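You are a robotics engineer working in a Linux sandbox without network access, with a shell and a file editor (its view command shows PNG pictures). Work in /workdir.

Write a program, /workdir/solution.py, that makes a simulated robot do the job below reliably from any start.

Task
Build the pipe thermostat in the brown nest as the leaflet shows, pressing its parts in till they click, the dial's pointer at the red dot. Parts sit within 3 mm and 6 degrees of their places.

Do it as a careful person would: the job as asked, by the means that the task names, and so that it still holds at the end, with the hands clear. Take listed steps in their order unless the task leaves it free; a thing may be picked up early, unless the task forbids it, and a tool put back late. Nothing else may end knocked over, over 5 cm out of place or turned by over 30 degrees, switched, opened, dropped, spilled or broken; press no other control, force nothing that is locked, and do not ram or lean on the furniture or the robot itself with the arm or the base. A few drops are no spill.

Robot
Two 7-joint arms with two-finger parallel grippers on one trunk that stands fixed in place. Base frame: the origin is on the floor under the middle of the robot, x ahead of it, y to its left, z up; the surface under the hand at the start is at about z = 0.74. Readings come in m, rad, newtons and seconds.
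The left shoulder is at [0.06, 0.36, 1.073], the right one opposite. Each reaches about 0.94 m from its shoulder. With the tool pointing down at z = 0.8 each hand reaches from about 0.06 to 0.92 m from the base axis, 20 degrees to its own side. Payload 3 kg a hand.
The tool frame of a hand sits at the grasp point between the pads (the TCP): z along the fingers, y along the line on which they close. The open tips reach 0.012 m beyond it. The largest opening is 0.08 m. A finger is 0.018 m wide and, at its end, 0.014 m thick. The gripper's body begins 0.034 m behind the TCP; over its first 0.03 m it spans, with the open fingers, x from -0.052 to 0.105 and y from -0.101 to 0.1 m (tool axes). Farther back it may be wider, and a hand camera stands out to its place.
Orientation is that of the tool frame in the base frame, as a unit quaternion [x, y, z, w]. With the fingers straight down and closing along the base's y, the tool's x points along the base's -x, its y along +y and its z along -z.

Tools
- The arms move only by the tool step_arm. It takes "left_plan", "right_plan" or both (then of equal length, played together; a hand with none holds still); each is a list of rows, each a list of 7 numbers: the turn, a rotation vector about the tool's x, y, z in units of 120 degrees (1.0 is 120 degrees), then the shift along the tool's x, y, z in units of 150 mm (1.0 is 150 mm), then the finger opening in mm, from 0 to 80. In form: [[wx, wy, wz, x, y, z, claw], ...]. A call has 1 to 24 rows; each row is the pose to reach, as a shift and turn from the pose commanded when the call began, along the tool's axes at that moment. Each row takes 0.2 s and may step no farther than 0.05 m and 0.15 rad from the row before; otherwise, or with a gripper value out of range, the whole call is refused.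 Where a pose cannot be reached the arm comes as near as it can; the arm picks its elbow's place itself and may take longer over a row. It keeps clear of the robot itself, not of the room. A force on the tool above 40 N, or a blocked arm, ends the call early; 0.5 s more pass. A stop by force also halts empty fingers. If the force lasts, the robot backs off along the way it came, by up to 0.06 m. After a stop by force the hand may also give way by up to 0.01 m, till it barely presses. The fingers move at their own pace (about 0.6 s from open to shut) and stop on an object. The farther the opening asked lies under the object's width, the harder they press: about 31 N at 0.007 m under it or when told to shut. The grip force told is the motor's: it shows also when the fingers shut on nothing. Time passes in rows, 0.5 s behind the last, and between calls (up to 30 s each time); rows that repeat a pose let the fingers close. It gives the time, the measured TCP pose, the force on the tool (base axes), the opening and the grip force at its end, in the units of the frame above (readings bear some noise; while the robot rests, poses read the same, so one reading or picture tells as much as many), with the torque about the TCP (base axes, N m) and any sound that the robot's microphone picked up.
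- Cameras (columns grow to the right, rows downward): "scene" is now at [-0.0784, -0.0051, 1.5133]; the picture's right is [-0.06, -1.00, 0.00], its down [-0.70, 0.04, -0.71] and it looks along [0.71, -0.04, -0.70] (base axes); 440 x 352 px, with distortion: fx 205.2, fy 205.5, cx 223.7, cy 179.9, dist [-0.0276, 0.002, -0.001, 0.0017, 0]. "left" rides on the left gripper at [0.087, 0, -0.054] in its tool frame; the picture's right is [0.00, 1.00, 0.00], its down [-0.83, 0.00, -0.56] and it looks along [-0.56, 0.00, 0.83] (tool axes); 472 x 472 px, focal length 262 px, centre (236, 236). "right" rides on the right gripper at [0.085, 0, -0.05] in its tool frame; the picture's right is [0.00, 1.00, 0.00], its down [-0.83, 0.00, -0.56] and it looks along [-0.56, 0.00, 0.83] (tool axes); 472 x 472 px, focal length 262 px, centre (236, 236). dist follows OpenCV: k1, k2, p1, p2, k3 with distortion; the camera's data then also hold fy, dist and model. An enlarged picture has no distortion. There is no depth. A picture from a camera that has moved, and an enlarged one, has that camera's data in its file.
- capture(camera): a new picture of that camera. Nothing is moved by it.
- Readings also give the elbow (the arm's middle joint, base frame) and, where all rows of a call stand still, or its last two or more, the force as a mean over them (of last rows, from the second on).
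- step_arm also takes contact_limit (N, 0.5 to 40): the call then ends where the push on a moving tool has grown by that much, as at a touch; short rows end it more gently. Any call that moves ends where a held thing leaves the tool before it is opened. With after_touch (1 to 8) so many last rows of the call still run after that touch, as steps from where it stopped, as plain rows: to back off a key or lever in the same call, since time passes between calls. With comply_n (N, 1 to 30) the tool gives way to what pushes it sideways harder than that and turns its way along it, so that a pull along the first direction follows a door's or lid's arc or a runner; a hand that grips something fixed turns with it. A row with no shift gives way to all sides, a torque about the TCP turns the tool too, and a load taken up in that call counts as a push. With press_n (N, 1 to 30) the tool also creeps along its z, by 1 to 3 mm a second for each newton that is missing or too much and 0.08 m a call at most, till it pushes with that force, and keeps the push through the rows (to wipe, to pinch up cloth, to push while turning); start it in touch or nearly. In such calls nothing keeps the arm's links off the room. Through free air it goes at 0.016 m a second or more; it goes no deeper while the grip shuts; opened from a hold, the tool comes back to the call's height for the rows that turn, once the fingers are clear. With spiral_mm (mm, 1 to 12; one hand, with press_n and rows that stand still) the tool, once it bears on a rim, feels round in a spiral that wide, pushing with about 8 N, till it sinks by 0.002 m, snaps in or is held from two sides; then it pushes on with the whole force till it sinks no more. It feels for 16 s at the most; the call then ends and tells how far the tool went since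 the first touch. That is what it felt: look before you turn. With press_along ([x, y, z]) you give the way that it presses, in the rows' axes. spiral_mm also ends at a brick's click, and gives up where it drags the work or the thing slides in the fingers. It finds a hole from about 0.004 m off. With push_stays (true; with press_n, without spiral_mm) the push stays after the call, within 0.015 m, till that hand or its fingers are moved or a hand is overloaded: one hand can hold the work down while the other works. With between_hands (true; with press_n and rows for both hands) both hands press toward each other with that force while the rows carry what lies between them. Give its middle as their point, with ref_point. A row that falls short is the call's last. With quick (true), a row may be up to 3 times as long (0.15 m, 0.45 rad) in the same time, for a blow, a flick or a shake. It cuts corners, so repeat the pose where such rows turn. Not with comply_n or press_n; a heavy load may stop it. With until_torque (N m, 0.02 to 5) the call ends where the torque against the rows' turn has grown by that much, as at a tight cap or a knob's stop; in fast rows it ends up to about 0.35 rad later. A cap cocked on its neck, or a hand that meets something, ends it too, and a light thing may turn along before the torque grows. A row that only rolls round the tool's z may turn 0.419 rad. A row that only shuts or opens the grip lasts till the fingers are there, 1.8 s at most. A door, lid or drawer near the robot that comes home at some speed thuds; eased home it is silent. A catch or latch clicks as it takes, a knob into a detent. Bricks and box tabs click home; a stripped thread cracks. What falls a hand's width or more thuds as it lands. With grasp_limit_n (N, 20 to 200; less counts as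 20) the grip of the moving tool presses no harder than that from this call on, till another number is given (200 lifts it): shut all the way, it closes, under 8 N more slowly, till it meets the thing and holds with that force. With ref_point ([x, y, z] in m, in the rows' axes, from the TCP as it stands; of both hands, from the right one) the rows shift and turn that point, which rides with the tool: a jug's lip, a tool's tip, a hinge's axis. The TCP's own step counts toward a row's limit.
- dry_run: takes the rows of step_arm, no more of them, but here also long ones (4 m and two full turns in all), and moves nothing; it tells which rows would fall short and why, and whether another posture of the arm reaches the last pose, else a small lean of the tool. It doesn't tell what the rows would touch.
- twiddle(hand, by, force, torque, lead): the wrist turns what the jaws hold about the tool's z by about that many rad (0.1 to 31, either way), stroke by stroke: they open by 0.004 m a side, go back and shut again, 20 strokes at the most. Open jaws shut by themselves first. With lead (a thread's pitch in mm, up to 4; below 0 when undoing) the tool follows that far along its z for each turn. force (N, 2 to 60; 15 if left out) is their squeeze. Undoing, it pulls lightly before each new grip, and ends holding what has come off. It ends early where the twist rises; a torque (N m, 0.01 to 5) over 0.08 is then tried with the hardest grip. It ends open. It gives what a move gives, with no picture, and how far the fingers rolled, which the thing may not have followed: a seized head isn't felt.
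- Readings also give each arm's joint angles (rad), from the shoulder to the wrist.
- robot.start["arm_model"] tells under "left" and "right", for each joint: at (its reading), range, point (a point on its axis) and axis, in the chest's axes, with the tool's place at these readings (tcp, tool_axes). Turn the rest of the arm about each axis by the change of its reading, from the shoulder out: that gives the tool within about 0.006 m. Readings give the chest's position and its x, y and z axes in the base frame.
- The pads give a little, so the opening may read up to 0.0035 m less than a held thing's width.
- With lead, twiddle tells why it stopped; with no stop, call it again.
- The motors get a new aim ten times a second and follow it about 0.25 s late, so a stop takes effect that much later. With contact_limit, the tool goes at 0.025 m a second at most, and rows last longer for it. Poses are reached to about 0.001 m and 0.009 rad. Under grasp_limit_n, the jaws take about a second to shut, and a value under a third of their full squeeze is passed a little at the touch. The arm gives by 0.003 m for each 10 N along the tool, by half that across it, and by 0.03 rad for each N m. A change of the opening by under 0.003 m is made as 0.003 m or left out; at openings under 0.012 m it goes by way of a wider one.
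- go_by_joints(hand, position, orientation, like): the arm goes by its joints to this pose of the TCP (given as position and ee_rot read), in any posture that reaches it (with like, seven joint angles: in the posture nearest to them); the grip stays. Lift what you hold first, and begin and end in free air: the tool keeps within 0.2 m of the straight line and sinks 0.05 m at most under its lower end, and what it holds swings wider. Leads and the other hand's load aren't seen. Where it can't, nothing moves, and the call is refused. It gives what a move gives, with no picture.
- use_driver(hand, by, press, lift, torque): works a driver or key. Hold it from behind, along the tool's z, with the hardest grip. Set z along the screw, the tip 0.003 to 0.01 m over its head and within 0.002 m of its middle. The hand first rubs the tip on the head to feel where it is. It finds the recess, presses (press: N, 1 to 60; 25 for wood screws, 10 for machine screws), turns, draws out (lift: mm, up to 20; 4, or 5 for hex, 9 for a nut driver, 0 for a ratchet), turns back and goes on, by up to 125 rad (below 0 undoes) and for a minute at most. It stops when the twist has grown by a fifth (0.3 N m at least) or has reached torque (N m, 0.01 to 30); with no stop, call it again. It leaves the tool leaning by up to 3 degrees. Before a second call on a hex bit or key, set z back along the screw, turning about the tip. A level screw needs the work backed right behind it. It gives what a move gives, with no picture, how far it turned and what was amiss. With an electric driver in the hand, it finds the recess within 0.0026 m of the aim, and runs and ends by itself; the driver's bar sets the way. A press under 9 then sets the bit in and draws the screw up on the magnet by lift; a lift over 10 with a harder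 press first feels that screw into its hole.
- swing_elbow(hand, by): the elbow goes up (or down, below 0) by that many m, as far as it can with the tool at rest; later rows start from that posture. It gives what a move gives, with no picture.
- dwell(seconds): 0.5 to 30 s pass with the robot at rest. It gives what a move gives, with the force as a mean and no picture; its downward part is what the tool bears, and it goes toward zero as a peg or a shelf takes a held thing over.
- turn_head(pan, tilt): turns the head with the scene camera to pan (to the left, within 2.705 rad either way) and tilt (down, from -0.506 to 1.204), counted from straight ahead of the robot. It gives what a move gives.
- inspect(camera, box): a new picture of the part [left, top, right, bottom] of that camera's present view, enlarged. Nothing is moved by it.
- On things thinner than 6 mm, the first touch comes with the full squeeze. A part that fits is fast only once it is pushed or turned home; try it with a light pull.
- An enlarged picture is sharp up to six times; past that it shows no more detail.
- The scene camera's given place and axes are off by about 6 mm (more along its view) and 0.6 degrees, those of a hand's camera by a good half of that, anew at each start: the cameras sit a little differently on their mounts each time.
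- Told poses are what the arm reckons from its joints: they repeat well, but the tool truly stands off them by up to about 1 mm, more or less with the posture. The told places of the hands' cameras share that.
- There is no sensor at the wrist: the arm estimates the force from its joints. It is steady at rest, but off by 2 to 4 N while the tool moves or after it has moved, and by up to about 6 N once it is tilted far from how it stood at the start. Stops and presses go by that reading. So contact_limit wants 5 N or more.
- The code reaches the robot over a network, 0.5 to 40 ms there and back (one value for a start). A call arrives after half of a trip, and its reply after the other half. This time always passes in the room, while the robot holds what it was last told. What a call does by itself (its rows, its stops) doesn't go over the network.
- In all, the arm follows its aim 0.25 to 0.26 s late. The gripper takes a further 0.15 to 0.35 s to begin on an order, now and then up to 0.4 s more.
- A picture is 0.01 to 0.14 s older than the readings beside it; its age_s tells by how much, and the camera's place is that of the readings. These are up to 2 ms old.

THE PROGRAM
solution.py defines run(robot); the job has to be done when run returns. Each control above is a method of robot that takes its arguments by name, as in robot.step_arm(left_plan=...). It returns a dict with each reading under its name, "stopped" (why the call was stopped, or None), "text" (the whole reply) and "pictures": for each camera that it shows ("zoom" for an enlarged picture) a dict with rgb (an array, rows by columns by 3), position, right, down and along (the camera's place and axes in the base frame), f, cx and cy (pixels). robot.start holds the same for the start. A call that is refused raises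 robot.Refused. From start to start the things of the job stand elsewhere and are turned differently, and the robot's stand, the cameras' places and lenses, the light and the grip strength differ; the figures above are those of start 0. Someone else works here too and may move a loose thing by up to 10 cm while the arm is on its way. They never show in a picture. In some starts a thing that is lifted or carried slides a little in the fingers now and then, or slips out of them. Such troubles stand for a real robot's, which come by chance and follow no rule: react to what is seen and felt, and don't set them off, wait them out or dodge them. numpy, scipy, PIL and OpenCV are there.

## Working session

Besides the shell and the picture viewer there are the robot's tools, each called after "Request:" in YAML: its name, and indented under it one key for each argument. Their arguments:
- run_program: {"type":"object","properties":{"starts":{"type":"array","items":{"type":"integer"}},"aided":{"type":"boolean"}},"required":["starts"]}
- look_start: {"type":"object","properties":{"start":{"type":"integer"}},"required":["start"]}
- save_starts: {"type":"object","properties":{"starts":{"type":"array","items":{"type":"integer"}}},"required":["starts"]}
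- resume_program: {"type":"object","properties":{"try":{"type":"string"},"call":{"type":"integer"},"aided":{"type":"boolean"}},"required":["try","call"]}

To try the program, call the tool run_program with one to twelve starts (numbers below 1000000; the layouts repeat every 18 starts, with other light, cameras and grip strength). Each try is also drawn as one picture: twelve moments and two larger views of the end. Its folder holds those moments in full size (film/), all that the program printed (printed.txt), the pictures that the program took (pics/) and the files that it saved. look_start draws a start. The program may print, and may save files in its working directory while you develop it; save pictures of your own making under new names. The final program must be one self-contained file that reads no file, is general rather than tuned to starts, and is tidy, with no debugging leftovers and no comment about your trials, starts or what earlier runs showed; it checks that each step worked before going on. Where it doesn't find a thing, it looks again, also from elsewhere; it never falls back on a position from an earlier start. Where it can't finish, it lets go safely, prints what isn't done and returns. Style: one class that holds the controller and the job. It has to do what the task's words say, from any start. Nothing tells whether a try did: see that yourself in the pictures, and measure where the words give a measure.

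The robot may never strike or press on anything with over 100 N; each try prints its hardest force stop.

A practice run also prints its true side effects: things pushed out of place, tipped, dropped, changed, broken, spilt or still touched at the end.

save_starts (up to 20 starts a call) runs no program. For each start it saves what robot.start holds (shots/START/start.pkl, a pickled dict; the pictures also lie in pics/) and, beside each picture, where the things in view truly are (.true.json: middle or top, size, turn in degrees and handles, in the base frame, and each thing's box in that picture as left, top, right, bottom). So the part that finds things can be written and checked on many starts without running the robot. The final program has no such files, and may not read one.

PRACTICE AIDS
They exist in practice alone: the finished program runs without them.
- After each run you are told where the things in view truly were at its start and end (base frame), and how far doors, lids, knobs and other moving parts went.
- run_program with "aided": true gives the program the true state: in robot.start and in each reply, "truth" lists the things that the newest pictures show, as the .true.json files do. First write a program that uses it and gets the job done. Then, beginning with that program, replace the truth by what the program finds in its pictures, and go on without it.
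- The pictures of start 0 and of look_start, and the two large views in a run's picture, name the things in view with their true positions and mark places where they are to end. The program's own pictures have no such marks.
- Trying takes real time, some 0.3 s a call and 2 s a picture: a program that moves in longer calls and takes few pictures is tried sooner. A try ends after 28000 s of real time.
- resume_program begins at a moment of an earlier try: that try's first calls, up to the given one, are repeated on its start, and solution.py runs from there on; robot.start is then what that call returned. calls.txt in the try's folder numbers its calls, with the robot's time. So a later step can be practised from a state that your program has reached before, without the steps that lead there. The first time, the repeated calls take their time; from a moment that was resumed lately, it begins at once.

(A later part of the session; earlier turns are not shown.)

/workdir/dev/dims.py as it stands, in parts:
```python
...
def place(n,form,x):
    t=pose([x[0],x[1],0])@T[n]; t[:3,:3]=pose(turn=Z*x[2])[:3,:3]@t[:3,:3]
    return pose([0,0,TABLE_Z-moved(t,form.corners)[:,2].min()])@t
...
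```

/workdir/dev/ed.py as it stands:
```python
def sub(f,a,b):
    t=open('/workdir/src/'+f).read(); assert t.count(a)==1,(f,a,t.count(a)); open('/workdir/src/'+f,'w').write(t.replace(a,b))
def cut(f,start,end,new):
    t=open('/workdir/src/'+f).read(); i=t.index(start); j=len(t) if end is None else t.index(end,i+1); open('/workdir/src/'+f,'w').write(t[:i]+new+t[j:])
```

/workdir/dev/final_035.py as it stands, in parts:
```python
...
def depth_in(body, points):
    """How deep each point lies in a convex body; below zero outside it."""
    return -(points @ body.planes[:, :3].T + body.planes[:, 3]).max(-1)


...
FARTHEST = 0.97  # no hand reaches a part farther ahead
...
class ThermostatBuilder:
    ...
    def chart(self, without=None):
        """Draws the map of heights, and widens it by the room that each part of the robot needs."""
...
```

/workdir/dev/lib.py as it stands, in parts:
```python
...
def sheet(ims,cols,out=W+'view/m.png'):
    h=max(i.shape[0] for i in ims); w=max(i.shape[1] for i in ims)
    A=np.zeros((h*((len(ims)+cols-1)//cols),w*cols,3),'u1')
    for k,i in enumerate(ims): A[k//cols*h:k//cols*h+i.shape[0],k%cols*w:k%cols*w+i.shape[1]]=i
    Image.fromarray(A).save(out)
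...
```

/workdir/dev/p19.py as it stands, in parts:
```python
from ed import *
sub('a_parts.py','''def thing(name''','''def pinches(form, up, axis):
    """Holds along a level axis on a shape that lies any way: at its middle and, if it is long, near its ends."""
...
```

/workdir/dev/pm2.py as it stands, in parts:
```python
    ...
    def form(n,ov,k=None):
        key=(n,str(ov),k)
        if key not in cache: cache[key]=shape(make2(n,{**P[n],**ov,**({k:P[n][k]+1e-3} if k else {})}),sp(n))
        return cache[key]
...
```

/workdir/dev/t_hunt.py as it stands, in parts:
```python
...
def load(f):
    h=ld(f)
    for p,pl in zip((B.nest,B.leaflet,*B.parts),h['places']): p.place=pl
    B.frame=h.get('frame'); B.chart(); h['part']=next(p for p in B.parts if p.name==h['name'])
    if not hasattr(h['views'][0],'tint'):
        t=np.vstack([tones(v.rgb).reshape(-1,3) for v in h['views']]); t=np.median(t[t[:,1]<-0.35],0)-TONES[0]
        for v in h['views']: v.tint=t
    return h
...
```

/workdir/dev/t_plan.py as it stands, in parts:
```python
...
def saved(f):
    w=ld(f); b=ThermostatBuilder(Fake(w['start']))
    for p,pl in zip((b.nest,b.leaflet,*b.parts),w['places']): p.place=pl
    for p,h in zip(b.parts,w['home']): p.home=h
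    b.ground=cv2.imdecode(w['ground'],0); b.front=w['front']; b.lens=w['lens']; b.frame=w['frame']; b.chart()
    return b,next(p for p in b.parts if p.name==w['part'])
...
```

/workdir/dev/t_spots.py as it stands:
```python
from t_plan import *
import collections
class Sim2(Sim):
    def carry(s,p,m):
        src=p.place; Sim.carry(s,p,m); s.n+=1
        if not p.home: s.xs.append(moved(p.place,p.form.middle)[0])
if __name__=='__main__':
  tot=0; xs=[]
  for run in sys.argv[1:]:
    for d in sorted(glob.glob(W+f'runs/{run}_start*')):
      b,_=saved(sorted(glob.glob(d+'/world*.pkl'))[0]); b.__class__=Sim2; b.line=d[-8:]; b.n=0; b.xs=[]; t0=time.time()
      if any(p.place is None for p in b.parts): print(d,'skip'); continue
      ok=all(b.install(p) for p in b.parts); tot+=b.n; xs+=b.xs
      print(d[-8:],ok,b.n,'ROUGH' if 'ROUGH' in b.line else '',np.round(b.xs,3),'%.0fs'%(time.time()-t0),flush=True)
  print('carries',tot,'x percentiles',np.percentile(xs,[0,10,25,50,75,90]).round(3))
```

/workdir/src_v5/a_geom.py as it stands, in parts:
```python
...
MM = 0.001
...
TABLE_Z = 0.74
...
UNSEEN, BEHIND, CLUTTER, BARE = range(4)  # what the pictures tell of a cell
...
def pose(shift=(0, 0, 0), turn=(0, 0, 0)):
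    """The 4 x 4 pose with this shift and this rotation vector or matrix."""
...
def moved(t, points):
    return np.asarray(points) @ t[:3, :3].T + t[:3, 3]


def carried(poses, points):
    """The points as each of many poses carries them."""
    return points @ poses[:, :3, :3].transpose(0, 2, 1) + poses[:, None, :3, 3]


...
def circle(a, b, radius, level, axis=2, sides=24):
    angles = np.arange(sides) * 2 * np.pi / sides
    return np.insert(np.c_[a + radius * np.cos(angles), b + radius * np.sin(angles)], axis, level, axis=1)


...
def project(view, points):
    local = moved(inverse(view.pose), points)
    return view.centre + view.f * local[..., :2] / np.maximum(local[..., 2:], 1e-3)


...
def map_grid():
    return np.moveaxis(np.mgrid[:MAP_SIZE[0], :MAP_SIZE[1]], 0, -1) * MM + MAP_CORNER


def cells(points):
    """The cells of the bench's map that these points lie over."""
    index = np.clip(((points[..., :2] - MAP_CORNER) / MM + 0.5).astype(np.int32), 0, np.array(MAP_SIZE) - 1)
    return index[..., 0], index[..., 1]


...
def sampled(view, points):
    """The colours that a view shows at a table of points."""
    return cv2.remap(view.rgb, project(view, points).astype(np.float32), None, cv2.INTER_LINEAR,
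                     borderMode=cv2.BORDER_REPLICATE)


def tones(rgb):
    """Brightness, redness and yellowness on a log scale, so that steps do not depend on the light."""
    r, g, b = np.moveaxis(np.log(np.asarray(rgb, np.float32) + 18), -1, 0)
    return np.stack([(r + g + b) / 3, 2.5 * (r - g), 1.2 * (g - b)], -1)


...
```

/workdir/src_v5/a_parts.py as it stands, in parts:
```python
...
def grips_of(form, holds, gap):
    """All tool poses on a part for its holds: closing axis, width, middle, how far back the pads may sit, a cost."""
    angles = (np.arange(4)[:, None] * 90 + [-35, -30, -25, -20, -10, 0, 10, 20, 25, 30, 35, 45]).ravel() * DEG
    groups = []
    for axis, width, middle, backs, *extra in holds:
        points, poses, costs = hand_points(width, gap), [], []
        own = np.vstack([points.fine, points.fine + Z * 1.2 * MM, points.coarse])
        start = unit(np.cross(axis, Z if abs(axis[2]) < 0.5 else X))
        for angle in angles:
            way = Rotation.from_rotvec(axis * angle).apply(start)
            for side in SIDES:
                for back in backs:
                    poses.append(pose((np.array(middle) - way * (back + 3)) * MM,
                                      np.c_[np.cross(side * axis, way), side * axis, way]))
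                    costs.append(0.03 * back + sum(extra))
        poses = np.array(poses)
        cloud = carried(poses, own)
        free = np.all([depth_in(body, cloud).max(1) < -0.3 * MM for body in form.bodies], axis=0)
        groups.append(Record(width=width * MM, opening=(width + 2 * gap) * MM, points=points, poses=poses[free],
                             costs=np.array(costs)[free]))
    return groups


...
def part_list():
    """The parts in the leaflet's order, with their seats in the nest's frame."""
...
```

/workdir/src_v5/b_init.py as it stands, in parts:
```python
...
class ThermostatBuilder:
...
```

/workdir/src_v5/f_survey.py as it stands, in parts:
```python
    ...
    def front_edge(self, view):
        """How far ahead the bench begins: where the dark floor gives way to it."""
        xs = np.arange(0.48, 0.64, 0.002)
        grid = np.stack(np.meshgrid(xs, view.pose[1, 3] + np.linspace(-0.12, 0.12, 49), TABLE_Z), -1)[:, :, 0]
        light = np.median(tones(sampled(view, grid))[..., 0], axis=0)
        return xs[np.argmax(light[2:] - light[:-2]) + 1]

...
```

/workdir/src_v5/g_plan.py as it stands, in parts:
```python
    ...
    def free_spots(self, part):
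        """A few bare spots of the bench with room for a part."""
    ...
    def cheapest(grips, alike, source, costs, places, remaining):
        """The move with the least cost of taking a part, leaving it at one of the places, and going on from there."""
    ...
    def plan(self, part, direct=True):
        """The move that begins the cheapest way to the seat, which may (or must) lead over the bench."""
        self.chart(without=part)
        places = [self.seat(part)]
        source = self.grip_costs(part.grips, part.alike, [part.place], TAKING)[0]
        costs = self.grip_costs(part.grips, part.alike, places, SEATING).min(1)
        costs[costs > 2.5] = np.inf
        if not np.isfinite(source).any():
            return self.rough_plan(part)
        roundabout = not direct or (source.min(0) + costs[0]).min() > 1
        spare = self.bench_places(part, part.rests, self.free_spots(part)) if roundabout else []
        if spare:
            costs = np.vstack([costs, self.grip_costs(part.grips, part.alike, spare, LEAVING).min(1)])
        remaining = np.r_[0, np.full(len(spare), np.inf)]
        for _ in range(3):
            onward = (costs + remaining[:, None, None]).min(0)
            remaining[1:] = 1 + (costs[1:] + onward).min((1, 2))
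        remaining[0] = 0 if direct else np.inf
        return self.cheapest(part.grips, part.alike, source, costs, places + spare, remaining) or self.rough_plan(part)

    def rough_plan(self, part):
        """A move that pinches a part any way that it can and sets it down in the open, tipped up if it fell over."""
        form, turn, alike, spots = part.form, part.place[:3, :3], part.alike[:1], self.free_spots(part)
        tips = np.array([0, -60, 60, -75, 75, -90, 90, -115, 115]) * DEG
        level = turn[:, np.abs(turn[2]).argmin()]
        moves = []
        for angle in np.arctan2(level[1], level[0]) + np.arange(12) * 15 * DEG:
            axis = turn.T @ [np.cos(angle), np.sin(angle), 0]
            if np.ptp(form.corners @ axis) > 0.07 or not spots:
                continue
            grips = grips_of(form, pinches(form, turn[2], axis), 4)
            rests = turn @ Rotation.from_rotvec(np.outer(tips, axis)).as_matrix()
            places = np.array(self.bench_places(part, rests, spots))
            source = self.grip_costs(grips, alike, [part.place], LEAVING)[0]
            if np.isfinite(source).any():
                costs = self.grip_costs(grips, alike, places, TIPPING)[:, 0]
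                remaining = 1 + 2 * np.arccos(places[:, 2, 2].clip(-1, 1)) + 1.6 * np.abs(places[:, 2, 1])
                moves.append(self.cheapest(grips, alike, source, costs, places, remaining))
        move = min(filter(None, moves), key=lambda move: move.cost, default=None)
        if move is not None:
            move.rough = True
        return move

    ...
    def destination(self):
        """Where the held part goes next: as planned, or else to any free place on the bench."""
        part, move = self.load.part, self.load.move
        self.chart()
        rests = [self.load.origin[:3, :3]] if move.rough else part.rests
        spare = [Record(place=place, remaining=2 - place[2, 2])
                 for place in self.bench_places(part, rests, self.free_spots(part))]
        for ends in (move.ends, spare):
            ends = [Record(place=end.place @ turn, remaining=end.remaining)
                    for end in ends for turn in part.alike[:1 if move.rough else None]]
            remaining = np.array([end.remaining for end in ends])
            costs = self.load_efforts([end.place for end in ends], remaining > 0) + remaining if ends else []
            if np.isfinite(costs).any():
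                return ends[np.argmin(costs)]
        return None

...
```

```bash
cd /workdir && diff -rq src src_v5; cmp solution.py dev/final_035.py && echo same; cat dev/ed.py; grep -n "def free_spots" -A12 src/g_plan.py; grep -n "def recognise" -A16 src/f_survey.py
```

```text
same
def sub(f,a,b):
    t=open('/workdir/src/'+f).read(); assert t.count(a)==1,(f,a,t.count(a)); open('/workdir/src/'+f,'w').write(t.replace(a,b))
def cut(f,start,end,new):
    t=open('/workdir/src/'+f).read(); i=t.index(start); j=len(t) if end is None else t.index(end,i+1); open('/workdir/src/'+f,'w').write(t[:i]+new+t[j:])
26:    def free_spots(self, part):
27-        """A few bare spots of the bench with room for a part."""
28-        empty = (self.heights.plain < TABLE_Z + MM).astype(np.uint8)
29-        room = cv2.distanceTransform(empty, cv2.DIST_L2, 5) * MM
30-        bare = cv2.distanceTransform(empty & (self.ground == BARE), cv2.DIST_L2, 5) * MM
31-        grid = map_grid()
32-        merit = np.where(bare > part.form.radius + 0.025, np.minimum(room, 0.12), -np.inf)
33-        best = [(merit - 0.4 * np.linalg.norm(grid - (self.front + 0.08, y), axis=-1)).argmax() for y in (-0.2, 0, 0.2)]
34-        return [grid.reshape(-1, 2)[k] for k in set(best) if np.isfinite(merit.flat[k])]
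35-
36-    @staticmethod
37-    def bench_places(part, rests, spots):
38-        """The poses in which a part can be set down on these spots."""
19:    def recognise(self, sought, view, where, radius, others, enough=1.0):
20-        """The best fit of a thing that lies on the bench within radius of a point."""
21-        best = Record(place=None, support=0.0)
22-        step = np.clip(4.5 * MM / sought.form.radius, 4 * DEG, 10 * DEG)
23-        for turn in sought.rests if sought.near is None else sought.falls:
24-            if best.support > enough:
25-                break
26-            yaws = np.arange(0, 2 * np.pi / (len(sought.alike) if abs(turn[2, 2]) > 0.9 else 1), step)
27-            places = [resting(sought.form, turn, where, yaw) for yaw in yaws]
28-            for place in self.search(sought.form, places, view, radius, others, keep=3):
29-                found = self.fit(sought.form, place, [view], np.eye(3), LYING, others)
30-                if found.seen > 20 and found.support > best.support:
31-                    best = found
32-        return best
33-
34-    def find_leaflet(self, view, others):
35-        form, turn = self.leaflet.form, self.leaflet.rests[0]
```

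```bash
cd /workdir/dev && python - <<'EOF'
from ed import *
sub('f_survey.py','''                if found.seen > 20 and found.support > best.support:
''','''                middle = project(view, moved(found.place, sought.form.middle)) / len(view.rgb)
                if found.seen > 20 and found.support > best.support and np.abs(middle - 0.5).max() < 0.46:
''')
cut('g_plan.py','    def free_spots','    @staticmethod\n    def bench_places','''    def free_spots(self, part):
        """A few bare spots of the bench with room for a part, as far from the bench's edge as that room allows."""
        empty = (self.heights.plain < TABLE_Z + MM).astype(np.uint8)
        room = cv2.distanceTransform(empty, cv2.DIST_L2, 5) * MM
        bare = cv2.distanceTransform(empty & (self.ground == BARE), cv2.DIST_L2, 5) * MM
        grid = map_grid()
        merit = np.minimum(room, 0.12) + 1.2 * np.minimum(grid[..., 0] - self.front, 0.12) * np.minimum(room / 0.07, 1)
        merit[bare < part.form.radius + 0.025] = -np.inf
        best = [(merit - 0.4 * np.linalg.norm(grid - (self.front + 0.12, y), axis=-1)).argmax() for y in (-0.2, 0, 0.2)]
        return [grid.reshape(-1, 2)[k] for k in set(best) if np.isfinite(merit.flat[k])]

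''')
EOF
(timeout 570 python t_spots.py 031 > /tmp/new_031.txt &  timeout 570 python t_spots.py 032 > /tmp/new_032.txt; wait); cat /tmp/new_031.txt /tmp/new_032.txt
```

```text
_start85 True 13  [0.66  0.66  0.66  0.669 0.66  0.669] 34s
_start86 True 12  [0.66  0.66  0.647 0.648 0.66 ] 32s
_start87 True 13  [0.648 0.648 0.66  0.648 0.648 0.648] 35s
_start89 True 11  [0.648 0.648 0.648 0.648] 25s
_start90 True 10  [0.66  0.648 0.648] 20s
_start91 True 12  [0.647 0.658 0.658 0.658 0.658] 34s
_start92 True 12  [0.662 0.658 0.658 0.658 0.658] 34s
_start93 True 12  [0.648 0.648 0.648 0.648 0.648] 33s
_start94 True 11  [0.671 0.671 0.648 0.648] 23s
_start95 True 13  [0.662 0.653 0.652 0.653 0.652 0.653] 35s
_start96 True 13  [0.658 0.658 0.709 0.709 0.658 0.658] 33s
_start97 True 11  [0.66  0.648 0.648 0.648] 29s
carries 143 x percentiles [0.647 0.648 0.648 0.658 0.66  0.663]
start100 True 13  [0.648 0.814 0.747 0.648 0.648 0.747] 37s
start101 True 12  [0.66  0.648 0.648 0.648 0.648] 32s
start102 True 12  [0.65 0.65 0.65 0.65 0.65] 30s
start103 True 13  [0.66  0.66  0.66  0.669 0.66  0.669] 35s
start104 True 12  [0.66  0.66  0.657 0.66  0.66 ] 29s
start105 True 13  [0.653 0.653 0.658 0.648 0.648 0.648] 33s
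start106 False 28 ROUGH [0.758 0.697 0.697 0.697 0.697 0.697 0.697 0.708 0.708 0.708 0.708 0.708 0.708 0.708 0.708 0.708 0.708 0.708 0.708 0.708 0.708 0.708 0.708] 163s
start107 True 11  [0.649 0.649 0.649 0.649] 25s
_start98 True 13  [0.662 0.662 0.662 0.662 0.826 0.826] 36s
_start99 True 12  [0.651 0.66  0.66  0.651 0.651] 29s
carries 139 x percentiles [0.648 0.648 0.65  0.66  0.708 0.708]
```

```bash
cd /workdir/dev && cat > t_map.py <<'EOF'
from t_plan import *
ims=[]
for run in sys.argv[1:]:
    b,_=saved(sorted(glob.glob(W+f'runs/{run}/world*.pkl'))[0]); print(run,b.front)
    col=np.array([(0,0,0),(90,90,160),(220,40,40),(90,160,110)],'u1')[b.ground]
    col[b.heights.known>TABLE_Z+0.001]=(230,230,230)
    for s in b.free_spots(b.parts[1]): cv2.circle(col,[int(k) for k in cells(np.r_[s,0])[::-1]],8,(255,255,0),-1)
    ims.append(col[280:800,250:1400][::-1,::-1].copy())
sheet(ims,1)
EOF
python t_map.py 032_start106 032_start100
```

```text
032_start106 0.5880000000000001
032_start100 0.54
```

View /workdir/view/m.png

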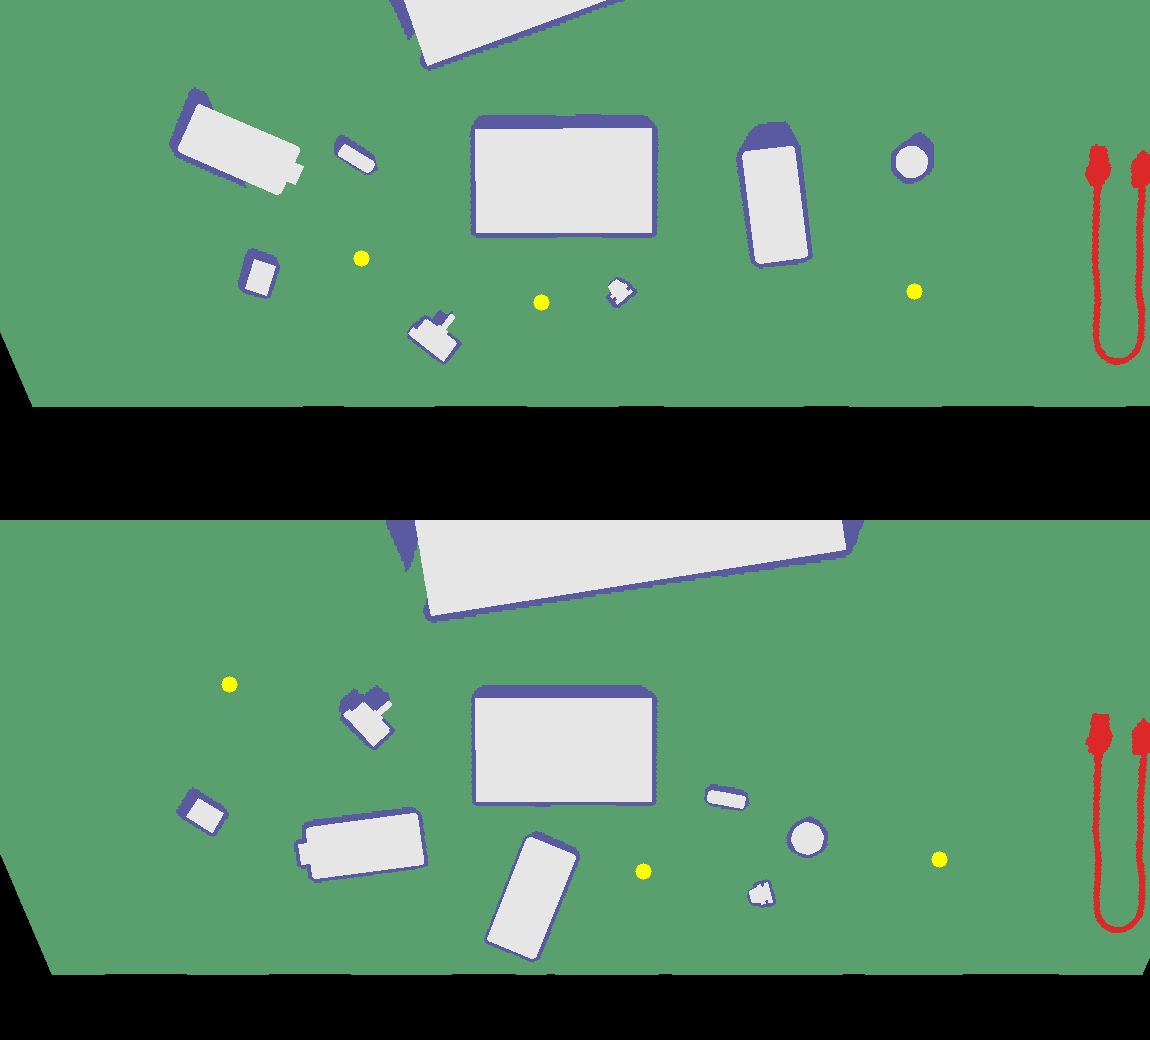

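```bash
cd /workdir/dev && cat > t_front.py <<'EOF'
from lib import *
import json,collections
def view_of(f):
    j=json.load(open(f[:-4]+'.json'))
    axes=Rotation.from_matrix(np.c_[j['right'],j['down'],j['along']]).as_matrix()
    return Record(rgb=np.array(Image.open(f).convert('RGB')),pose=pose(j['position'],axes),f=j['f'],centre=np.array([j['cx'],j['cy']])-0.5,tint=np.zeros(3))
res={}; V={}
for d in sorted(glob.glob(W+'runs/0[23]*_start*')):
    k=d.split('start')[1]
    for f in sorted(glob.glob(d+'/pics/0[01]*_right.png')):
        v=view_of(f)
        if abs(v.pose[1,3])<0.02 and v.pose[2,3]>1.08 and not f.endswith('000_right.png'):
            res[k]=round(float(ThermostatBuilder.front_edge(None,v)),3); V[k]=v; break
print(len(res),sorted(collections.Counter(res.values()).items()))
bad=[k for k in res if abs(res[k]-0.54)>0.008]; print(bad)
sheet([V[k].rgb for k in (bad+['100'])[:3]],3)
for k in (bad+['100'])[:3]:
    v=V[k]; xs=np.arange(0.48,0.64,0.008)
    grid=np.stack(np.meshgrid(xs,v.pose[1,3]+np.linspace(-0.12,0.12,49),TABLE_Z),-1)[:,:,0]
    print(k,np.median(tones(sampled(v,grid))[...,0],axis=0).round(2))
EOF
python t_front.py
```

```text
84 [(0.532, 1), (0.534, 7), (0.536, 17), (0.538, 11), (0.54, 22), (0.542, 9), (0.544, 7), (0.546, 4), (0.548, 2), (0.586, 1), (0.588, 1), (0.59, 1), (0.594, 1)]
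['52', '70', '73', '88', '77', '106', '110']
52 [4.35 4.35 4.35 4.35 4.35 4.35 4.35 4.34 4.33 4.37 4.32 4.32 4.29 4.26 4.24 4.87 4.87 4.87 4.87 4.87 4.87]
70 [4.28 4.28 4.28 4.28 4.28 4.28 4.28 4.26 4.28 4.32 4.26 4.28 4.22 4.2  4.76 4.77 4.78 4.78 4.78 4.79 4.79]
73 [4.12 4.1  4.1  4.1  4.1  4.09 4.09 4.79 4.78 4.78 4.79 4.79 4.77 4.77 4.76 4.75 4.75 4.77 4.76 4.77 4.76]
```

View /workdir/view/m.png

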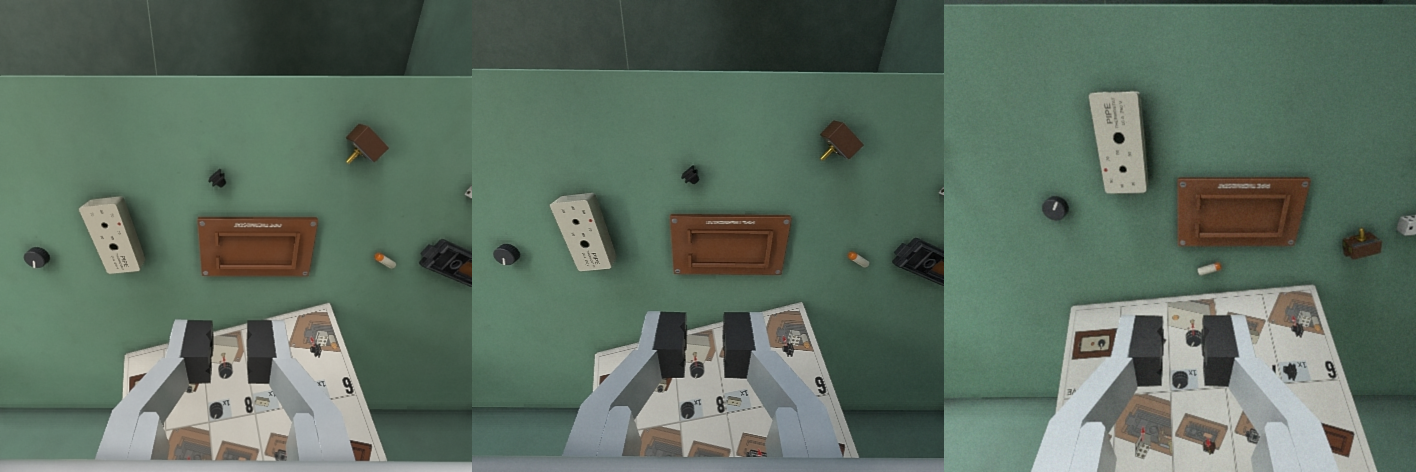

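```bash
cd /workdir/dev && python - <<'EOF'
from ed import *
cut('g_plan.py','    def free_spots','    @staticmethod\n    def bench_places','''    def free_spots(self, part):
        """A few bare spots with room for a part: first well back from the bench's edge, then in the open near it."""
        empty = (self.heights.plain < TABLE_Z + MM).astype(np.uint8)
        room = cv2.distanceTransform(empty, cv2.DIST_L2, 5) * MM
        bare = cv2.distanceTransform(empty & (self.ground == BARE), cv2.DIST_L2, 5) * MM
        grid, spots = map_grid(), []
        roomy = np.where(bare > part.form.radius + 0.025, np.minimum(room, 0.12), -np.inf)
        safe = roomy + 1.2 * np.minimum(grid[..., 0] - self.front, 0.12) * np.minimum(room / 0.07, 1)
        for (merit, depth), y in product(((safe, 0.12), (roomy, 0.08)), (-0.2, 0, 0.2)):
            best = (merit - 0.4 * np.linalg.norm(grid - (self.front + depth, y), axis=-1)).argmax()
            spot = grid.reshape(-1, 2)[best]
            if np.isfinite(merit.flat[best]) and all(np.linalg.norm(spot - other) > 0.01 for other in spots):
                spots.append(spot)
        return spots

    def hazards(self, part, places):
        """What it costs to work so near the bench's edge that a part which slips may go over it."""
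        ahead = carried(np.reshape(places, (-1, 4, 4)), part.form.middle[None])[:, 0, 0]
        return 0.4 * np.clip((self.front + 0.11 - ahead) / 0.06, 0, 1)

''')
sub('g_plan.py','''            remaining[1:] = 1 + (costs[1:] + onward).min((1, 2))
''','''            remaining[1:] = 1 + self.hazards(part, spare) + (costs[1:] + onward).min((1, 2))
''')
sub('g_plan.py','''                remaining = 1 + 2 * np.arccos(places[:, 2, 2].clip(-1, 1)) + 1.6 * np.abs(places[:, 2, 1])
                moves.append(self.cheapest(grips, alike, source, costs, places, remaining))
''','''                askew = 2 * np.arccos(places[:, 2, 2].clip(-1, 1)) + 1.6 * np.abs(places[:, 2, 1])
                moves.append(self.cheapest(grips, alike, source, costs, places, 1 + askew + self.hazards(part, places)))
''')
sub('g_plan.py','''        spare = [Record(place=place, remaining=2 - place[2, 2])
''','''        spare = [Record(place=place, remaining=2 - place[2, 2] + self.hazards(part, place)[0])
''')
EOF
awk 'length>120' ../src/*.py
(timeout 575 python t_spots.py 031 > /tmp/new_031.txt &  timeout 575 /usr/bin/time -v python t_spots.py 032 > /tmp/new_032.txt 2>/tmp/time.txt; wait); cat /tmp/new_031.txt /tmp/new_032.txt; grep -i "maximum res\|error\|No such" /tmp/time.txt
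```

```text
_start85 True 13  [0.669 0.66  0.66  0.669 0.669 0.669] 70s
_start86 True 12  [0.66  0.66  0.647 0.66  0.66 ] 57s
_start87 True 13  [0.654 0.654 0.66  0.648 0.66  0.648] 59s
_start89 True 11  [0.685 0.678 0.648 0.66 ] 44s
_start90 True 10  [0.66 0.66 0.66] 34s
_start91 True 12  [0.658 0.658 0.647 0.658 0.658] 69s
_start92 True 12  [0.662 0.658 0.658 0.658 0.658] 64s
_start93 True 12  [0.66  0.66  0.66  0.682 0.682] 54s
_start94 True 11  [0.671 0.671 0.648 0.66 ] 36s
timeout: failed to run command ‘/usr/bin/time’: No such file or directory
```

```bash
cd /workdir/dev && python - <<'EOF'
s=open('t_spots.py').read()
s=s.replace("glob.glob(W+f'runs/{run}_start*')","glob.glob(W+f'runs/{run}')")
s+="  import resource; print('max MB',resource.getrusage(resource.RUSAGE_SELF).ru_maxrss//1024)\n"
open('t_spots.py','w').write(s)
EOF
export OMP_NUM_THREADS=1 OPENBLAS_NUM_THREADS=1
(timeout 570 python t_spots.py 032_start106 029_start70 028_start70 032_start100 032_start98 032_start99 > /tmp/a.txt 2>&1 &  timeout 570 python t_spots.py 031_start95 031_start96 031_start97 032_start101 032_start102 032_start104 032_start105 > /tmp/b.txt 2>&1; wait); cat /tmp/a.txt /tmp/b.txt
```

```text
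start106 True 16  [0.758 0.724 0.724 0.708 0.708 0.708 0.708 0.681 0.746] 68s
_start70 True 16  [0.758 0.726 0.726 0.71  0.71  0.71  0.71  0.684 0.747] 70s
start100 True 13  [0.814 0.814 0.747 0.747 0.648 0.747] 57s
_start98 True 13  [0.662 0.662 0.662 0.662 0.826 0.826] 72s
_start99 True 12  [0.651 0.66  0.66  0.651 0.651] 55s
carries 70 x percentiles [0.648 0.655 0.662 0.71  0.747 0.792]
max MB 773
_start95 True 13  [0.652 0.662 0.662 0.662 0.821 0.662] 54s
_start96 True 13  [0.658 0.658 0.658 0.658 0.658 0.658] 45s
_start97 True 11  [0.66  0.66  0.648 0.66 ] 42s
start101 True 12  [0.66 0.66 0.66 0.66 0.66] 54s
start102 True 12  [0.662 0.662 0.662 0.662 0.662] 57s
start104 True 12  [0.66  0.66  0.657 0.66  0.66 ] 56s
start105 True 13  [0.653 0.648 0.658 0.648 0.648 0.648] 64s
carries 86 x percentiles [0.648 0.648 0.658 0.66  0.662 0.662]
max MB 791
```

```bash
cd /workdir/dev && python - <<'EOF'
from ed import *
cut('g_plan.py','    def hazards','    @staticmethod\n    def bench_places','''    def hazards(self, part, places):
        """What it costs to work where a part that slips may bounce over the bench's edge or out of easy reach."""
        ahead = carried(np.reshape(places, (-1, 4, 4)), part.form.middle[None])[:, 0, 0]
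        return 0.4 * np.clip((0.11 - np.minimum(ahead - self.front, FARTHEST - 0.08 - ahead)) / 0.06, 0, 1)

''')
EOF
cat > t_mem.py <<'EOF'
import sys,resource,os
import lib
if sys.argv[1]=='old':
    s=open('/workdir/dev/final_035.py').read(); exec(s,lib.__dict__)
from t_plan import *
mb=lambda: resource.getrusage(resource.RUSAGE_SELF).ru_maxrss//1024
b,_=saved(sorted(glob.glob(W+'runs/032_start98/world*.pkl'))[0]); print('init',mb())
for p in b.parts:
    t=time.time(); b.plan(p,direct=False); print(p.name,mb(),'%.1fs'%(time.time()-t))
for p in b.parts[1:4]:
    t=time.time(); b.chart(without=p); b.rough_plan(p); print('rough',p.name,mb(),'%.1fs'%(time.time()-t))
EOF
export OMP_NUM_THREADS=1 OPENBLAS_NUM_THREADS=1
(timeout 500 python t_mem.py old > /tmp/a.txt 2>&1 & timeout 500 python t_mem.py new > /tmp/b.txt 2>&1; wait); paste /tmp/a.txt /tmp/b.txt | column -t -s$'\t'
```

```text
bash: column: command not found
```

```bash
paste /tmp/a.txt /tmp/b.txt
```

```text
init 703	init 700
base shell 703 0.4s	base shell 700 0.6s
switch 703 4.1s	switch 700 7.1s
terminal block 703 5.5s	terminal block 700 10.9s
pilot light 703 7.3s	pilot light 700 13.4s
grommet 703 3.2s	grommet 700 5.9s
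cover 703 0.8s	cover 700 1.4s
dial 703 3.6s	dial 700 6.5s
rough switch 716 62.7s	rough switch 724 98.0s
rough terminal block 716 17.0s	rough terminal block 724 31.5s
rough pilot light 716 44.0s	rough pilot light 724 76.7s
```

```bash
cd /workdir/dev && python - <<'EOF'
from ed import *
sub('a_parts.py','''        cloud = carried(poses, own)
        free = np.all([depth_in(body, cloud).max(1) < -0.3 * MM for body in form.bodies], axis=0)
''','''        free = [all(depth_in(body, cloud).max() < -0.3 * MM for body in form.bodies) for cloud in carried(poses, own)]
''')
EOF
cat > t_same.py <<'EOF'
import resource,time
from lib import *
t=time.time(); new=part_list(); print('new %.1fs'%(time.time()-t),resource.getrusage(resource.RUSAGE_SELF).ru_maxrss//1024,'MB')
g={}; exec(open('/workdir/dev/final_035.py').read(),g); t=time.time(); old=g['part_list'](); print('old %.1fs'%(time.time()-t))
print(all(np.array_equal(a.poses,b.poses) and np.array_equal(a.costs,b.costs) for p,q in zip(new,old) for a,b in zip(p.grips,q.grips)))
EOF
python t_same.py; cd ..; awk 'length>120' src/*.py; python dev/build.py proxy exp4
```

```text
new 2.8s 125 MB
old 6.3s
True
1744 lines
```

Request:
run_program:
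  starts: [120,121,122,123,124,125,126,127,128,129,130,131]
  aided: false

```text
start 120: the program ran to its end; ended at 711 s after 386 calls; force stops 0; side effects: none; picture: runs/038_start120/film.png
truly, at the start (base frame, m): black base shell middle [0.703, 0.175, 0.748], turned 85.0 degrees; brown bimetal switch middle [0.819, 0.123, 0.754], turned 150.0 degrees; white terminal block middle [0.823, 0.205, 0.749], turned 9.0 degrees; orange pilot light middle [0.859, -0.213, 0.746], turned 157.0 degrees; black cable grommet middle [0.785, -0.281, 0.749], turned 122.0 degrees; cream cover middle [0.673, -0.338, 0.754], turned 169.0 degrees; black dial middle [0.841, -0.343, 0.747], turned 125.0 degrees; yellow test lead middle [0.669, -0.57, 0.742]
truly, at the end (base frame, m): black base shell middle [0.77, -0.02, 0.758], turned -90.0 degrees; brown bimetal switch middle [0.77, 0.009, 0.775], turned -90.0 degrees; white terminal block middle [0.77, -0.047, 0.765], turned 90.0 degrees; orange pilot light middle [0.77, -0.025, 0.773], turned 104.0 degrees; black cable grommet middle [0.771, -0.07, 0.769], turned -90.0 degrees; cream cover middle [0.77, -0.015, 0.773], turned -90.0 degrees; black dial middle [0.77, 0.011, 0.795], turned -92.0 degrees; yellow test lead middle [0.669, -0.57, 0.742]
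The thermostat is built.
home 1111111 1053s

start 121: the program ran to its end; ended at 503 s after 299 calls; force stops 0; side effects: none; picture: runs/038_start121/film.png
truly, at the start (base frame, m): black base shell middle [0.76, 0.213, 0.748], turned 139.0 degrees; brown bimetal switch middle [0.83, -0.148, 0.754], turned 172.0 degrees; white terminal block middle [0.786, 0.356, 0.749], turned 157.0 degrees; orange pilot light middle [0.889, -0.265, 0.746], turned 15.0 degrees; black cable grommet middle [0.668, -0.013, 0.749], turned -85.0 degrees; cream cover middle [0.753, -0.256, 0.754], turned 76.0 degrees; black dial middle [0.604, -0.234, 0.747], turned 95.0 degrees
truly, at the end (base frame, m): black base shell middle [0.77, -0.02, 0.758], turned -90.0 degrees; white terminal block middle [0.77, -0.047, 0.765], turned 90.0 degrees; orange pilot light middle [0.77, -0.025, 0.773], turned -71.0 degrees; black cable grommet middle [0.77, -0.071, 0.769], turned -90.0 degrees; cream cover middle [0.77, -0.015, 0.773], turned -90.0 degrees; black dial middle [0.77, 0.011, 0.795], turned -92.0 degrees; yellow test lead middle [0.669, -0.57, 0.742]
The thermostat is built.
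home 1111111 752s

start 122: the program ran to its end; ended at 705 s after 391 calls; force stops 0; side effects: none; picture: runs/038_start122/film.png
truly, at the start (base frame, m): black base shell middle [0.615, 0.048, 0.748], turned 84.0 degrees; brown bimetal switch middle [0.748, 0.368, 0.754], turned -90.0 degrees; white terminal block middle [0.625, 0.162, 0.749], turned -12.0 degrees; orange pilot light middle [0.729, 0.182, 0.746], turned 112.0 degrees; black cable grommet middle [0.769, -0.128, 0.749], turned 5.0 degrees; cream cover middle [0.681, -0.146, 0.754], turned 24.0 degrees; black dial middle [0.711, -0.307, 0.747], turned -112.0 degrees; yellow test lead middle [0.669, -0.52, 0.742]
truly, at the end (base frame, m): black base shell middle [0.77, 0.029, 0.758], turned -90.0 degrees; brown bimetal switch middle [0.77, 0.058, 0.775], turned -90.0 degrees; white terminal block middle [0.77, 0.002, 0.765], turned 90.0 degrees; orange pilot light middle [0.77, 0.024, 0.773], turned 125.0 degrees; black cable grommet middle [0.77, -0.021, 0.769], turned -90.0 degrees; cream cover middle [0.77, 0.034, 0.773], turned -90.0 degrees; black dial middle [0.77, 0.06, 0.795], turned -89.0 degrees; yellow test lead middle [0.669, -0.52, 0.742]
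The thermostat is built.
home 1111111 948s

start 123: the program ran to its end; ended at 546 s after 322 calls; force stops 0; side effects: none; picture: runs/038_start123/film.png
truly, at the start (base frame, m): black base shell middle [0.793, 0.368, 0.748], turned -164.0 degrees; brown bimetal switch middle [0.799, 0.239, 0.754], turned 83.0 degrees; white terminal block middle [0.709, 0.26, 0.749], turned 33.0 degrees; orange pilot light middle [0.864, -0.18, 0.746], turned -84.0 degrees; black cable grommet middle [0.761, -0.21, 0.749], turned -37.0 degrees; cream cover middle [0.663, -0.103, 0.754], turned 125.0 degrees; black dial middle [0.822, -0.122, 0.747], turned 45.0 degrees; yellow test lead middle [0.669, -0.47, 0.742]; yellow sample thermostat middle [0.782, -0.448, 0.745], turned -90.0 degrees; yellow test plug middle [0.78, -0.492, 0.745], turned -90.0 degrees
truly, at the end (base frame, m): black base shell middle [0.77, 0.079, 0.758], turned -90.0 degrees; brown bimetal switch middle [0.77, 0.108, 0.775], turned -90.0 degrees; white terminal block middle [0.77, 0.052, 0.765], turned 90.0 degrees; orange pilot light middle [0.77, 0.074, 0.773], turned -87.0 degrees; black cable grommet middle [0.77, 0.029, 0.769], turned -90.0 degrees; cream cover middle [0.77, 0.084, 0.773], turned -90.0 degrees; black dial middle [0.77, 0.11, 0.795], turned -91.0 degrees; yellow test lead middle [0.669, -0.47, 0.742]; red test lead middle [0.673, -0.56, 0.742]
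The thermostat is built.
home 1111111 791s

start 124: the program ran to its end; ended at 1595 s after 664 calls; force stops 0; side effects: none; picture: runs/038_start124/film.png
truly, at the start (base frame, m): black base shell middle [0.848, 0.357, 0.748], turned -113.0 degrees; brown bimetal switch middle [0.67, 0.159, 0.754], turned 52.0 degrees; white terminal block middle [0.722, 0.34, 0.749], turned -99.0 degrees; orange pilot light middle [0.842, 0.241, 0.746], turned 58.0 degrees; black cable grommet middle [0.71, -0.02, 0.749], turned 40.0 degrees; cream cover middle [0.795, -0.177, 0.754], turned 7.0 degrees; black dial middle [0.838, -0.314, 0.747], turned -106.0 degrees
truly, at the end (base frame, m): black base shell middle [0.821, 0.029, 0.758], turned -90.0 degrees; brown bimetal switch middle [0.821, 0.058, 0.775], turned -90.0 degrees; white terminal block middle [0.82, 0.002, 0.765], turned 90.0 degrees; orange pilot light middle [0.821, 0.024, 0.773], turned -123.0 degrees; black cable grommet middle [0.71, -0.316, 0.749], turned 39.0 degrees; cream cover middle [0.795, -0.177, 0.754], turned 7.0 degrees; black dial middle [0.838, -0.314, 0.747], turned -106.0 degrees; yellow test lead middle [0.719, -0.52, 0.742]
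Not done; not in place: grommet, cover, dial
home 1111000 2657s

start 125: the program ran to its end; ended at 449 s after 273 calls; force stops 0; side effects: none; picture: runs/038_start125/film.png
truly, at the start (base frame, m): black base shell middle [0.805, 0.206, 0.748], turned -163.0 degrees; brown bimetal switch middle [0.616, 0.162, 0.754], turned -98.0 degrees; white terminal block middle [0.77, 0.339, 0.749], turned -35.0 degrees; orange pilot light middle [0.845, -0.095, 0.746], turned 11.0 degrees; black cable grommet middle [0.835, -0.14, 0.749], turned 175.0 degrees; cream cover middle [0.654, -0.212, 0.754], turned 163.0 degrees; black dial middle [0.82, -0.391, 0.747], turned -117.0 degrees; yellow test lead middle [0.669, -0.57, 0.742]
truly, at the end (base frame, m): black base shell middle [0.77, -0.021, 0.758], turned -90.0 degrees; brown bimetal switch middle [0.77, 0.008, 0.775], turned -90.0 degrees; white terminal block middle [0.77, -0.048, 0.765], turned 90.0 degrees; orange pilot light middle [0.77, -0.026, 0.773], turned -58.0 degrees; black cable grommet middle [0.77, -0.071, 0.769], turned -90.0 degrees; cream cover middle [0.77, -0.016, 0.773], turned -90.0 degrees; black dial middle [0.77, 0.01, 0.795], turned -91.0 degrees; yellow test lead middle [0.669, -0.57, 0.742]
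The thermostat is built.
home 1111111 651s

start 126: the program ran to its end; ended at 398 s after 252 calls; force stops 0; side effects: none; picture: runs/038_start126/film.png
truly, at the start (base frame, m): black base shell middle [0.733, 0.208, 0.748], turned -167.0 degrees; brown bimetal switch middle [0.844, 0.358, 0.754], turned -146.0 degrees; white terminal block middle [0.64, -0.034, 0.749], turned -127.0 degrees; orange pilot light middle [0.58, -0.018, 0.746], turned -158.0 degrees; black cable grommet middle [0.663, -0.148, 0.749], turned 65.0 degrees; cream cover middle [0.8, -0.394, 0.754], turned -23.0 degrees; black dial middle [0.737, -0.225, 0.747], turned 12.0 degrees; leaflet middle [0.976, -0.033, 0.873], turned -108.0 degrees
truly, at the end (base frame, m): black base shell middle [0.77, -0.02, 0.758], turned -90.0 degrees; brown bimetal switch middle [0.77, 0.009, 0.775], turned -90.0 degrees; orange pilot light middle [0.77, -0.025, 0.773], turned -105.0 degrees; black cable grommet middle [0.77, -0.071, 0.769], turned -90.0 degrees; cream cover middle [0.77, -0.015, 0.773], turned -90.0 degrees; black dial middle [0.77, 0.011, 0.795], turned -90.0 degrees; yellow test lead middle [0.669, -0.57, 0.742]
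The thermostat is built.
home 1111111 589s

start 127: the program ran to its end; ended at 511 s after 300 calls; force stops 0; side effects: none; picture: runs/038_start127/film.png
truly, at the start (base frame, m): black base shell middle [0.667, 0.371, 0.748], turned 100.0 degrees; brown bimetal switch middle [0.81, 0.266, 0.754], turned -72.0 degrees; white terminal block middle [0.787, 0.338, 0.749], turned 10.0 degrees; orange pilot light middle [0.867, 0.048, 0.746], turned -70.0 degrees; black cable grommet middle [0.677, -0.32, 0.749], turned -80.0 degrees; cream cover middle [0.674, -0.07, 0.754], turned -179.0 degrees; black dial middle [0.76, -0.174, 0.747], turned 57.0 degrees; yellow test lead middle [0.669, -0.47, 0.742]; yellow sample thermostat middle [0.782, -0.448, 0.745], turned -90.0 degrees; yellow test plug middle [0.78, -0.492, 0.745], turned -90.0 degrees; red test lead middle [0.673, -0.56, 0.742]; red sample thermostat middle [0.79, -0.538, 0.745], turned -90.0 degrees
truly, at the end (base frame, m): black base shell middle [0.77, 0.08, 0.758], turned -90.0 degrees; brown bimetal switch middle [0.77, 0.109, 0.775], turned -90.0 degrees; white terminal block middle [0.77, 0.053, 0.765], turned 90.0 degrees; orange pilot light middle [0.77, 0.075, 0.773], turned -90.0 degrees; black cable grommet middle [0.77, 0.03, 0.769], turned -90.0 degrees; cream cover middle [0.77, 0.085, 0.773], turned -90.0 degrees; black dial middle [0.77, 0.111, 0.795], turned -90.0 degrees; yellow test lead middle [0.669, -0.47, 0.742]; red test lead middle [0.673, -0.56, 0.742]
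The thermostat is built.
home 1111111 754s

start 128: the program ran to its end; ended at 479 s after 284 calls; force stops 0; side effects: none; picture: runs/038_start128/film.png
truly, at the start (base frame, m): black base shell middle [0.777, 0.259, 0.748], turned -163.0 degrees; brown bimetal switch middle [0.879, 0.352, 0.754], turned 118.0 degrees; white terminal block middle [0.632, 0.16, 0.749], turned -31.0 degrees; orange pilot light middle [0.605, 0.068, 0.746], turned -95.0 degrees; black cable grommet middle [0.756, -0.064, 0.749], turned -82.0 degrees; cream cover middle [0.724, -0.167, 0.754], turned 143.0 degrees; black dial middle [0.862, -0.291, 0.747], turned -26.0 degrees; yellow test lead middle [0.669, -0.47, 0.742]
truly, at the end (base frame, m): black base shell middle [0.77, 0.079, 0.758], turned -90.0 degrees; brown bimetal switch middle [0.77, 0.108, 0.775], turned -90.0 degrees; white terminal block middle [0.77, 0.052, 0.765], turned -90.0 degrees; orange pilot light middle [0.77, 0.074, 0.773], turned -73.0 degrees; black cable grommet middle [0.77, 0.029, 0.769], turned -90.0 degrees; cream cover middle [0.77, 0.084, 0.773], turned -90.0 degrees; black dial middle [0.77, 0.11, 0.795], turned -90.0 degrees; yellow test lead middle [0.669, -0.47, 0.742]; red test lead middle [0.673, -0.56, 0.742]
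The thermostat is built.
home 1111111 718s

start 129: the program ran to its end; ended at 476 s after 282 calls; force stops 0; side effects: none; picture: runs/038_start129/film.png
truly, at the start (base frame, m): black base shell middle [0.789, 0.346, 0.748], turned 42.0 degrees; brown bimetal switch middle [0.617, 0.105, 0.754], turned 163.0 degrees; white terminal block middle [0.726, 0.254, 0.749], turned -180.0 degrees; orange pilot light middle [0.766, -0.242, 0.746], turned -157.0 degrees; black cable grommet middle [0.827, -0.164, 0.749], turned 136.0 degrees; cream cover middle [0.689, -0.166, 0.754], turned 23.0 degrees; black dial middle [0.823, -0.324, 0.747], turned -38.0 degrees; yellow test lead middle [0.669, -0.57, 0.742]; yellow sample thermostat middle [0.782, -0.548, 0.745], turned -90.0 degrees
truly, at the end (base frame, m): black base shell middle [0.77, -0.021, 0.758], turned -90.0 degrees; brown bimetal switch middle [0.77, 0.008, 0.775], turned -90.0 degrees; white terminal block middle [0.77, -0.048, 0.765], turned -90.0 degrees; orange pilot light middle [0.77, -0.026, 0.773], turned 93.0 degrees; black cable grommet middle [0.77, -0.071, 0.769], turned -90.0 degrees; cream cover middle [0.77, -0.016, 0.773], turned -90.0 degrees; black dial middle [0.77, 0.01, 0.795], turned -92.0 degrees; yellow test lead middle [0.669, -0.57, 0.742]
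The thermostat is built.
home 1111111 740s

start 130: the program ran to its end; ended at 441 s after 273 calls; force stops 0; side effects: none; picture: runs/038_start130/film.png
truly, at the start (base frame, m): black base shell middle [0.671, 0.143, 0.748], turned -21.0 degrees; brown bimetal switch middle [0.848, 0.094, 0.754], turned -89.0 degrees; white terminal block middle [0.783, 0.132, 0.749], turned -107.0 degrees; orange pilot light middle [0.814, -0.235, 0.746], turned -39.0 degrees; black cable grommet middle [0.754, -0.367, 0.749], turned 122.0 degrees; cream cover middle [0.632, -0.092, 0.754], turned -12.0 degrees; black dial middle [0.74, -0.298, 0.747], turned -98.0 degrees; yellow test lead middle [0.669, -0.57, 0.742]
truly, at the end (base frame, m): black base shell middle [0.77, -0.021, 0.758], turned -90.0 degrees; brown bimetal switch middle [0.77, 0.008, 0.775], turned -90.0 degrees; white terminal block middle [0.77, -0.048, 0.765], turned -90.0 degrees; orange pilot light middle [0.77, -0.026, 0.773], turned 75.0 degrees; black cable grommet middle [0.77, -0.071, 0.769], turned -90.0 degrees; cream cover middle [0.77, -0.016, 0.773], turned -90.0 degrees; black dial middle [0.77, 0.01, 0.795], turned -91.0 degrees; yellow test lead middle [0.669, -0.57, 0.742]
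The thermostat is built.
home 1111111 674s

start 131: the program ran to its end; ended at 593 s after 350 calls; force stops 0; side effects: none; picture: runs/038_start131/film.png
truly, at the start (base frame, m): black base shell middle [0.823, 0.324, 0.748], turned 38.0 degrees; brown bimetal switch middle [0.678, 0.078, 0.754], turned 178.0 degrees; white terminal block middle [0.83, 0.23, 0.749], turned -61.0 degrees; orange pilot light middle [0.829, -0.082, 0.746], turned 119.0 degrees; black cable grommet middle [0.79, -0.028, 0.749], turned 17.0 degrees; cream cover middle [0.716, -0.116, 0.754], turned -170.0 degrees; black dial middle [0.687, -0.22, 0.747], turned -127.0 degrees
truly, at the end (base frame, m): black base shell middle [0.77, 0.08, 0.758], turned -90.0 degrees; brown bimetal switch middle [0.77, 0.109, 0.775], turned -90.0 degrees; white terminal block middle [0.77, 0.053, 0.765], turned -90.0 degrees; orange pilot light middle [0.77, 0.075, 0.773], turned -45.0 degrees; black cable grommet middle [0.771, 0.029, 0.769], turned -89.0 degrees; cream cover middle [0.77, 0.085, 0.773], turned -90.0 degrees; black dial middle [0.77, 0.111, 0.795], turned -90.0 degrees; yellow test lead middle [0.669, -0.47, 0.742]; red test lead middle [0.673, -0.56, 0.742]
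The thermostat is built.
home 1111111 828s
```

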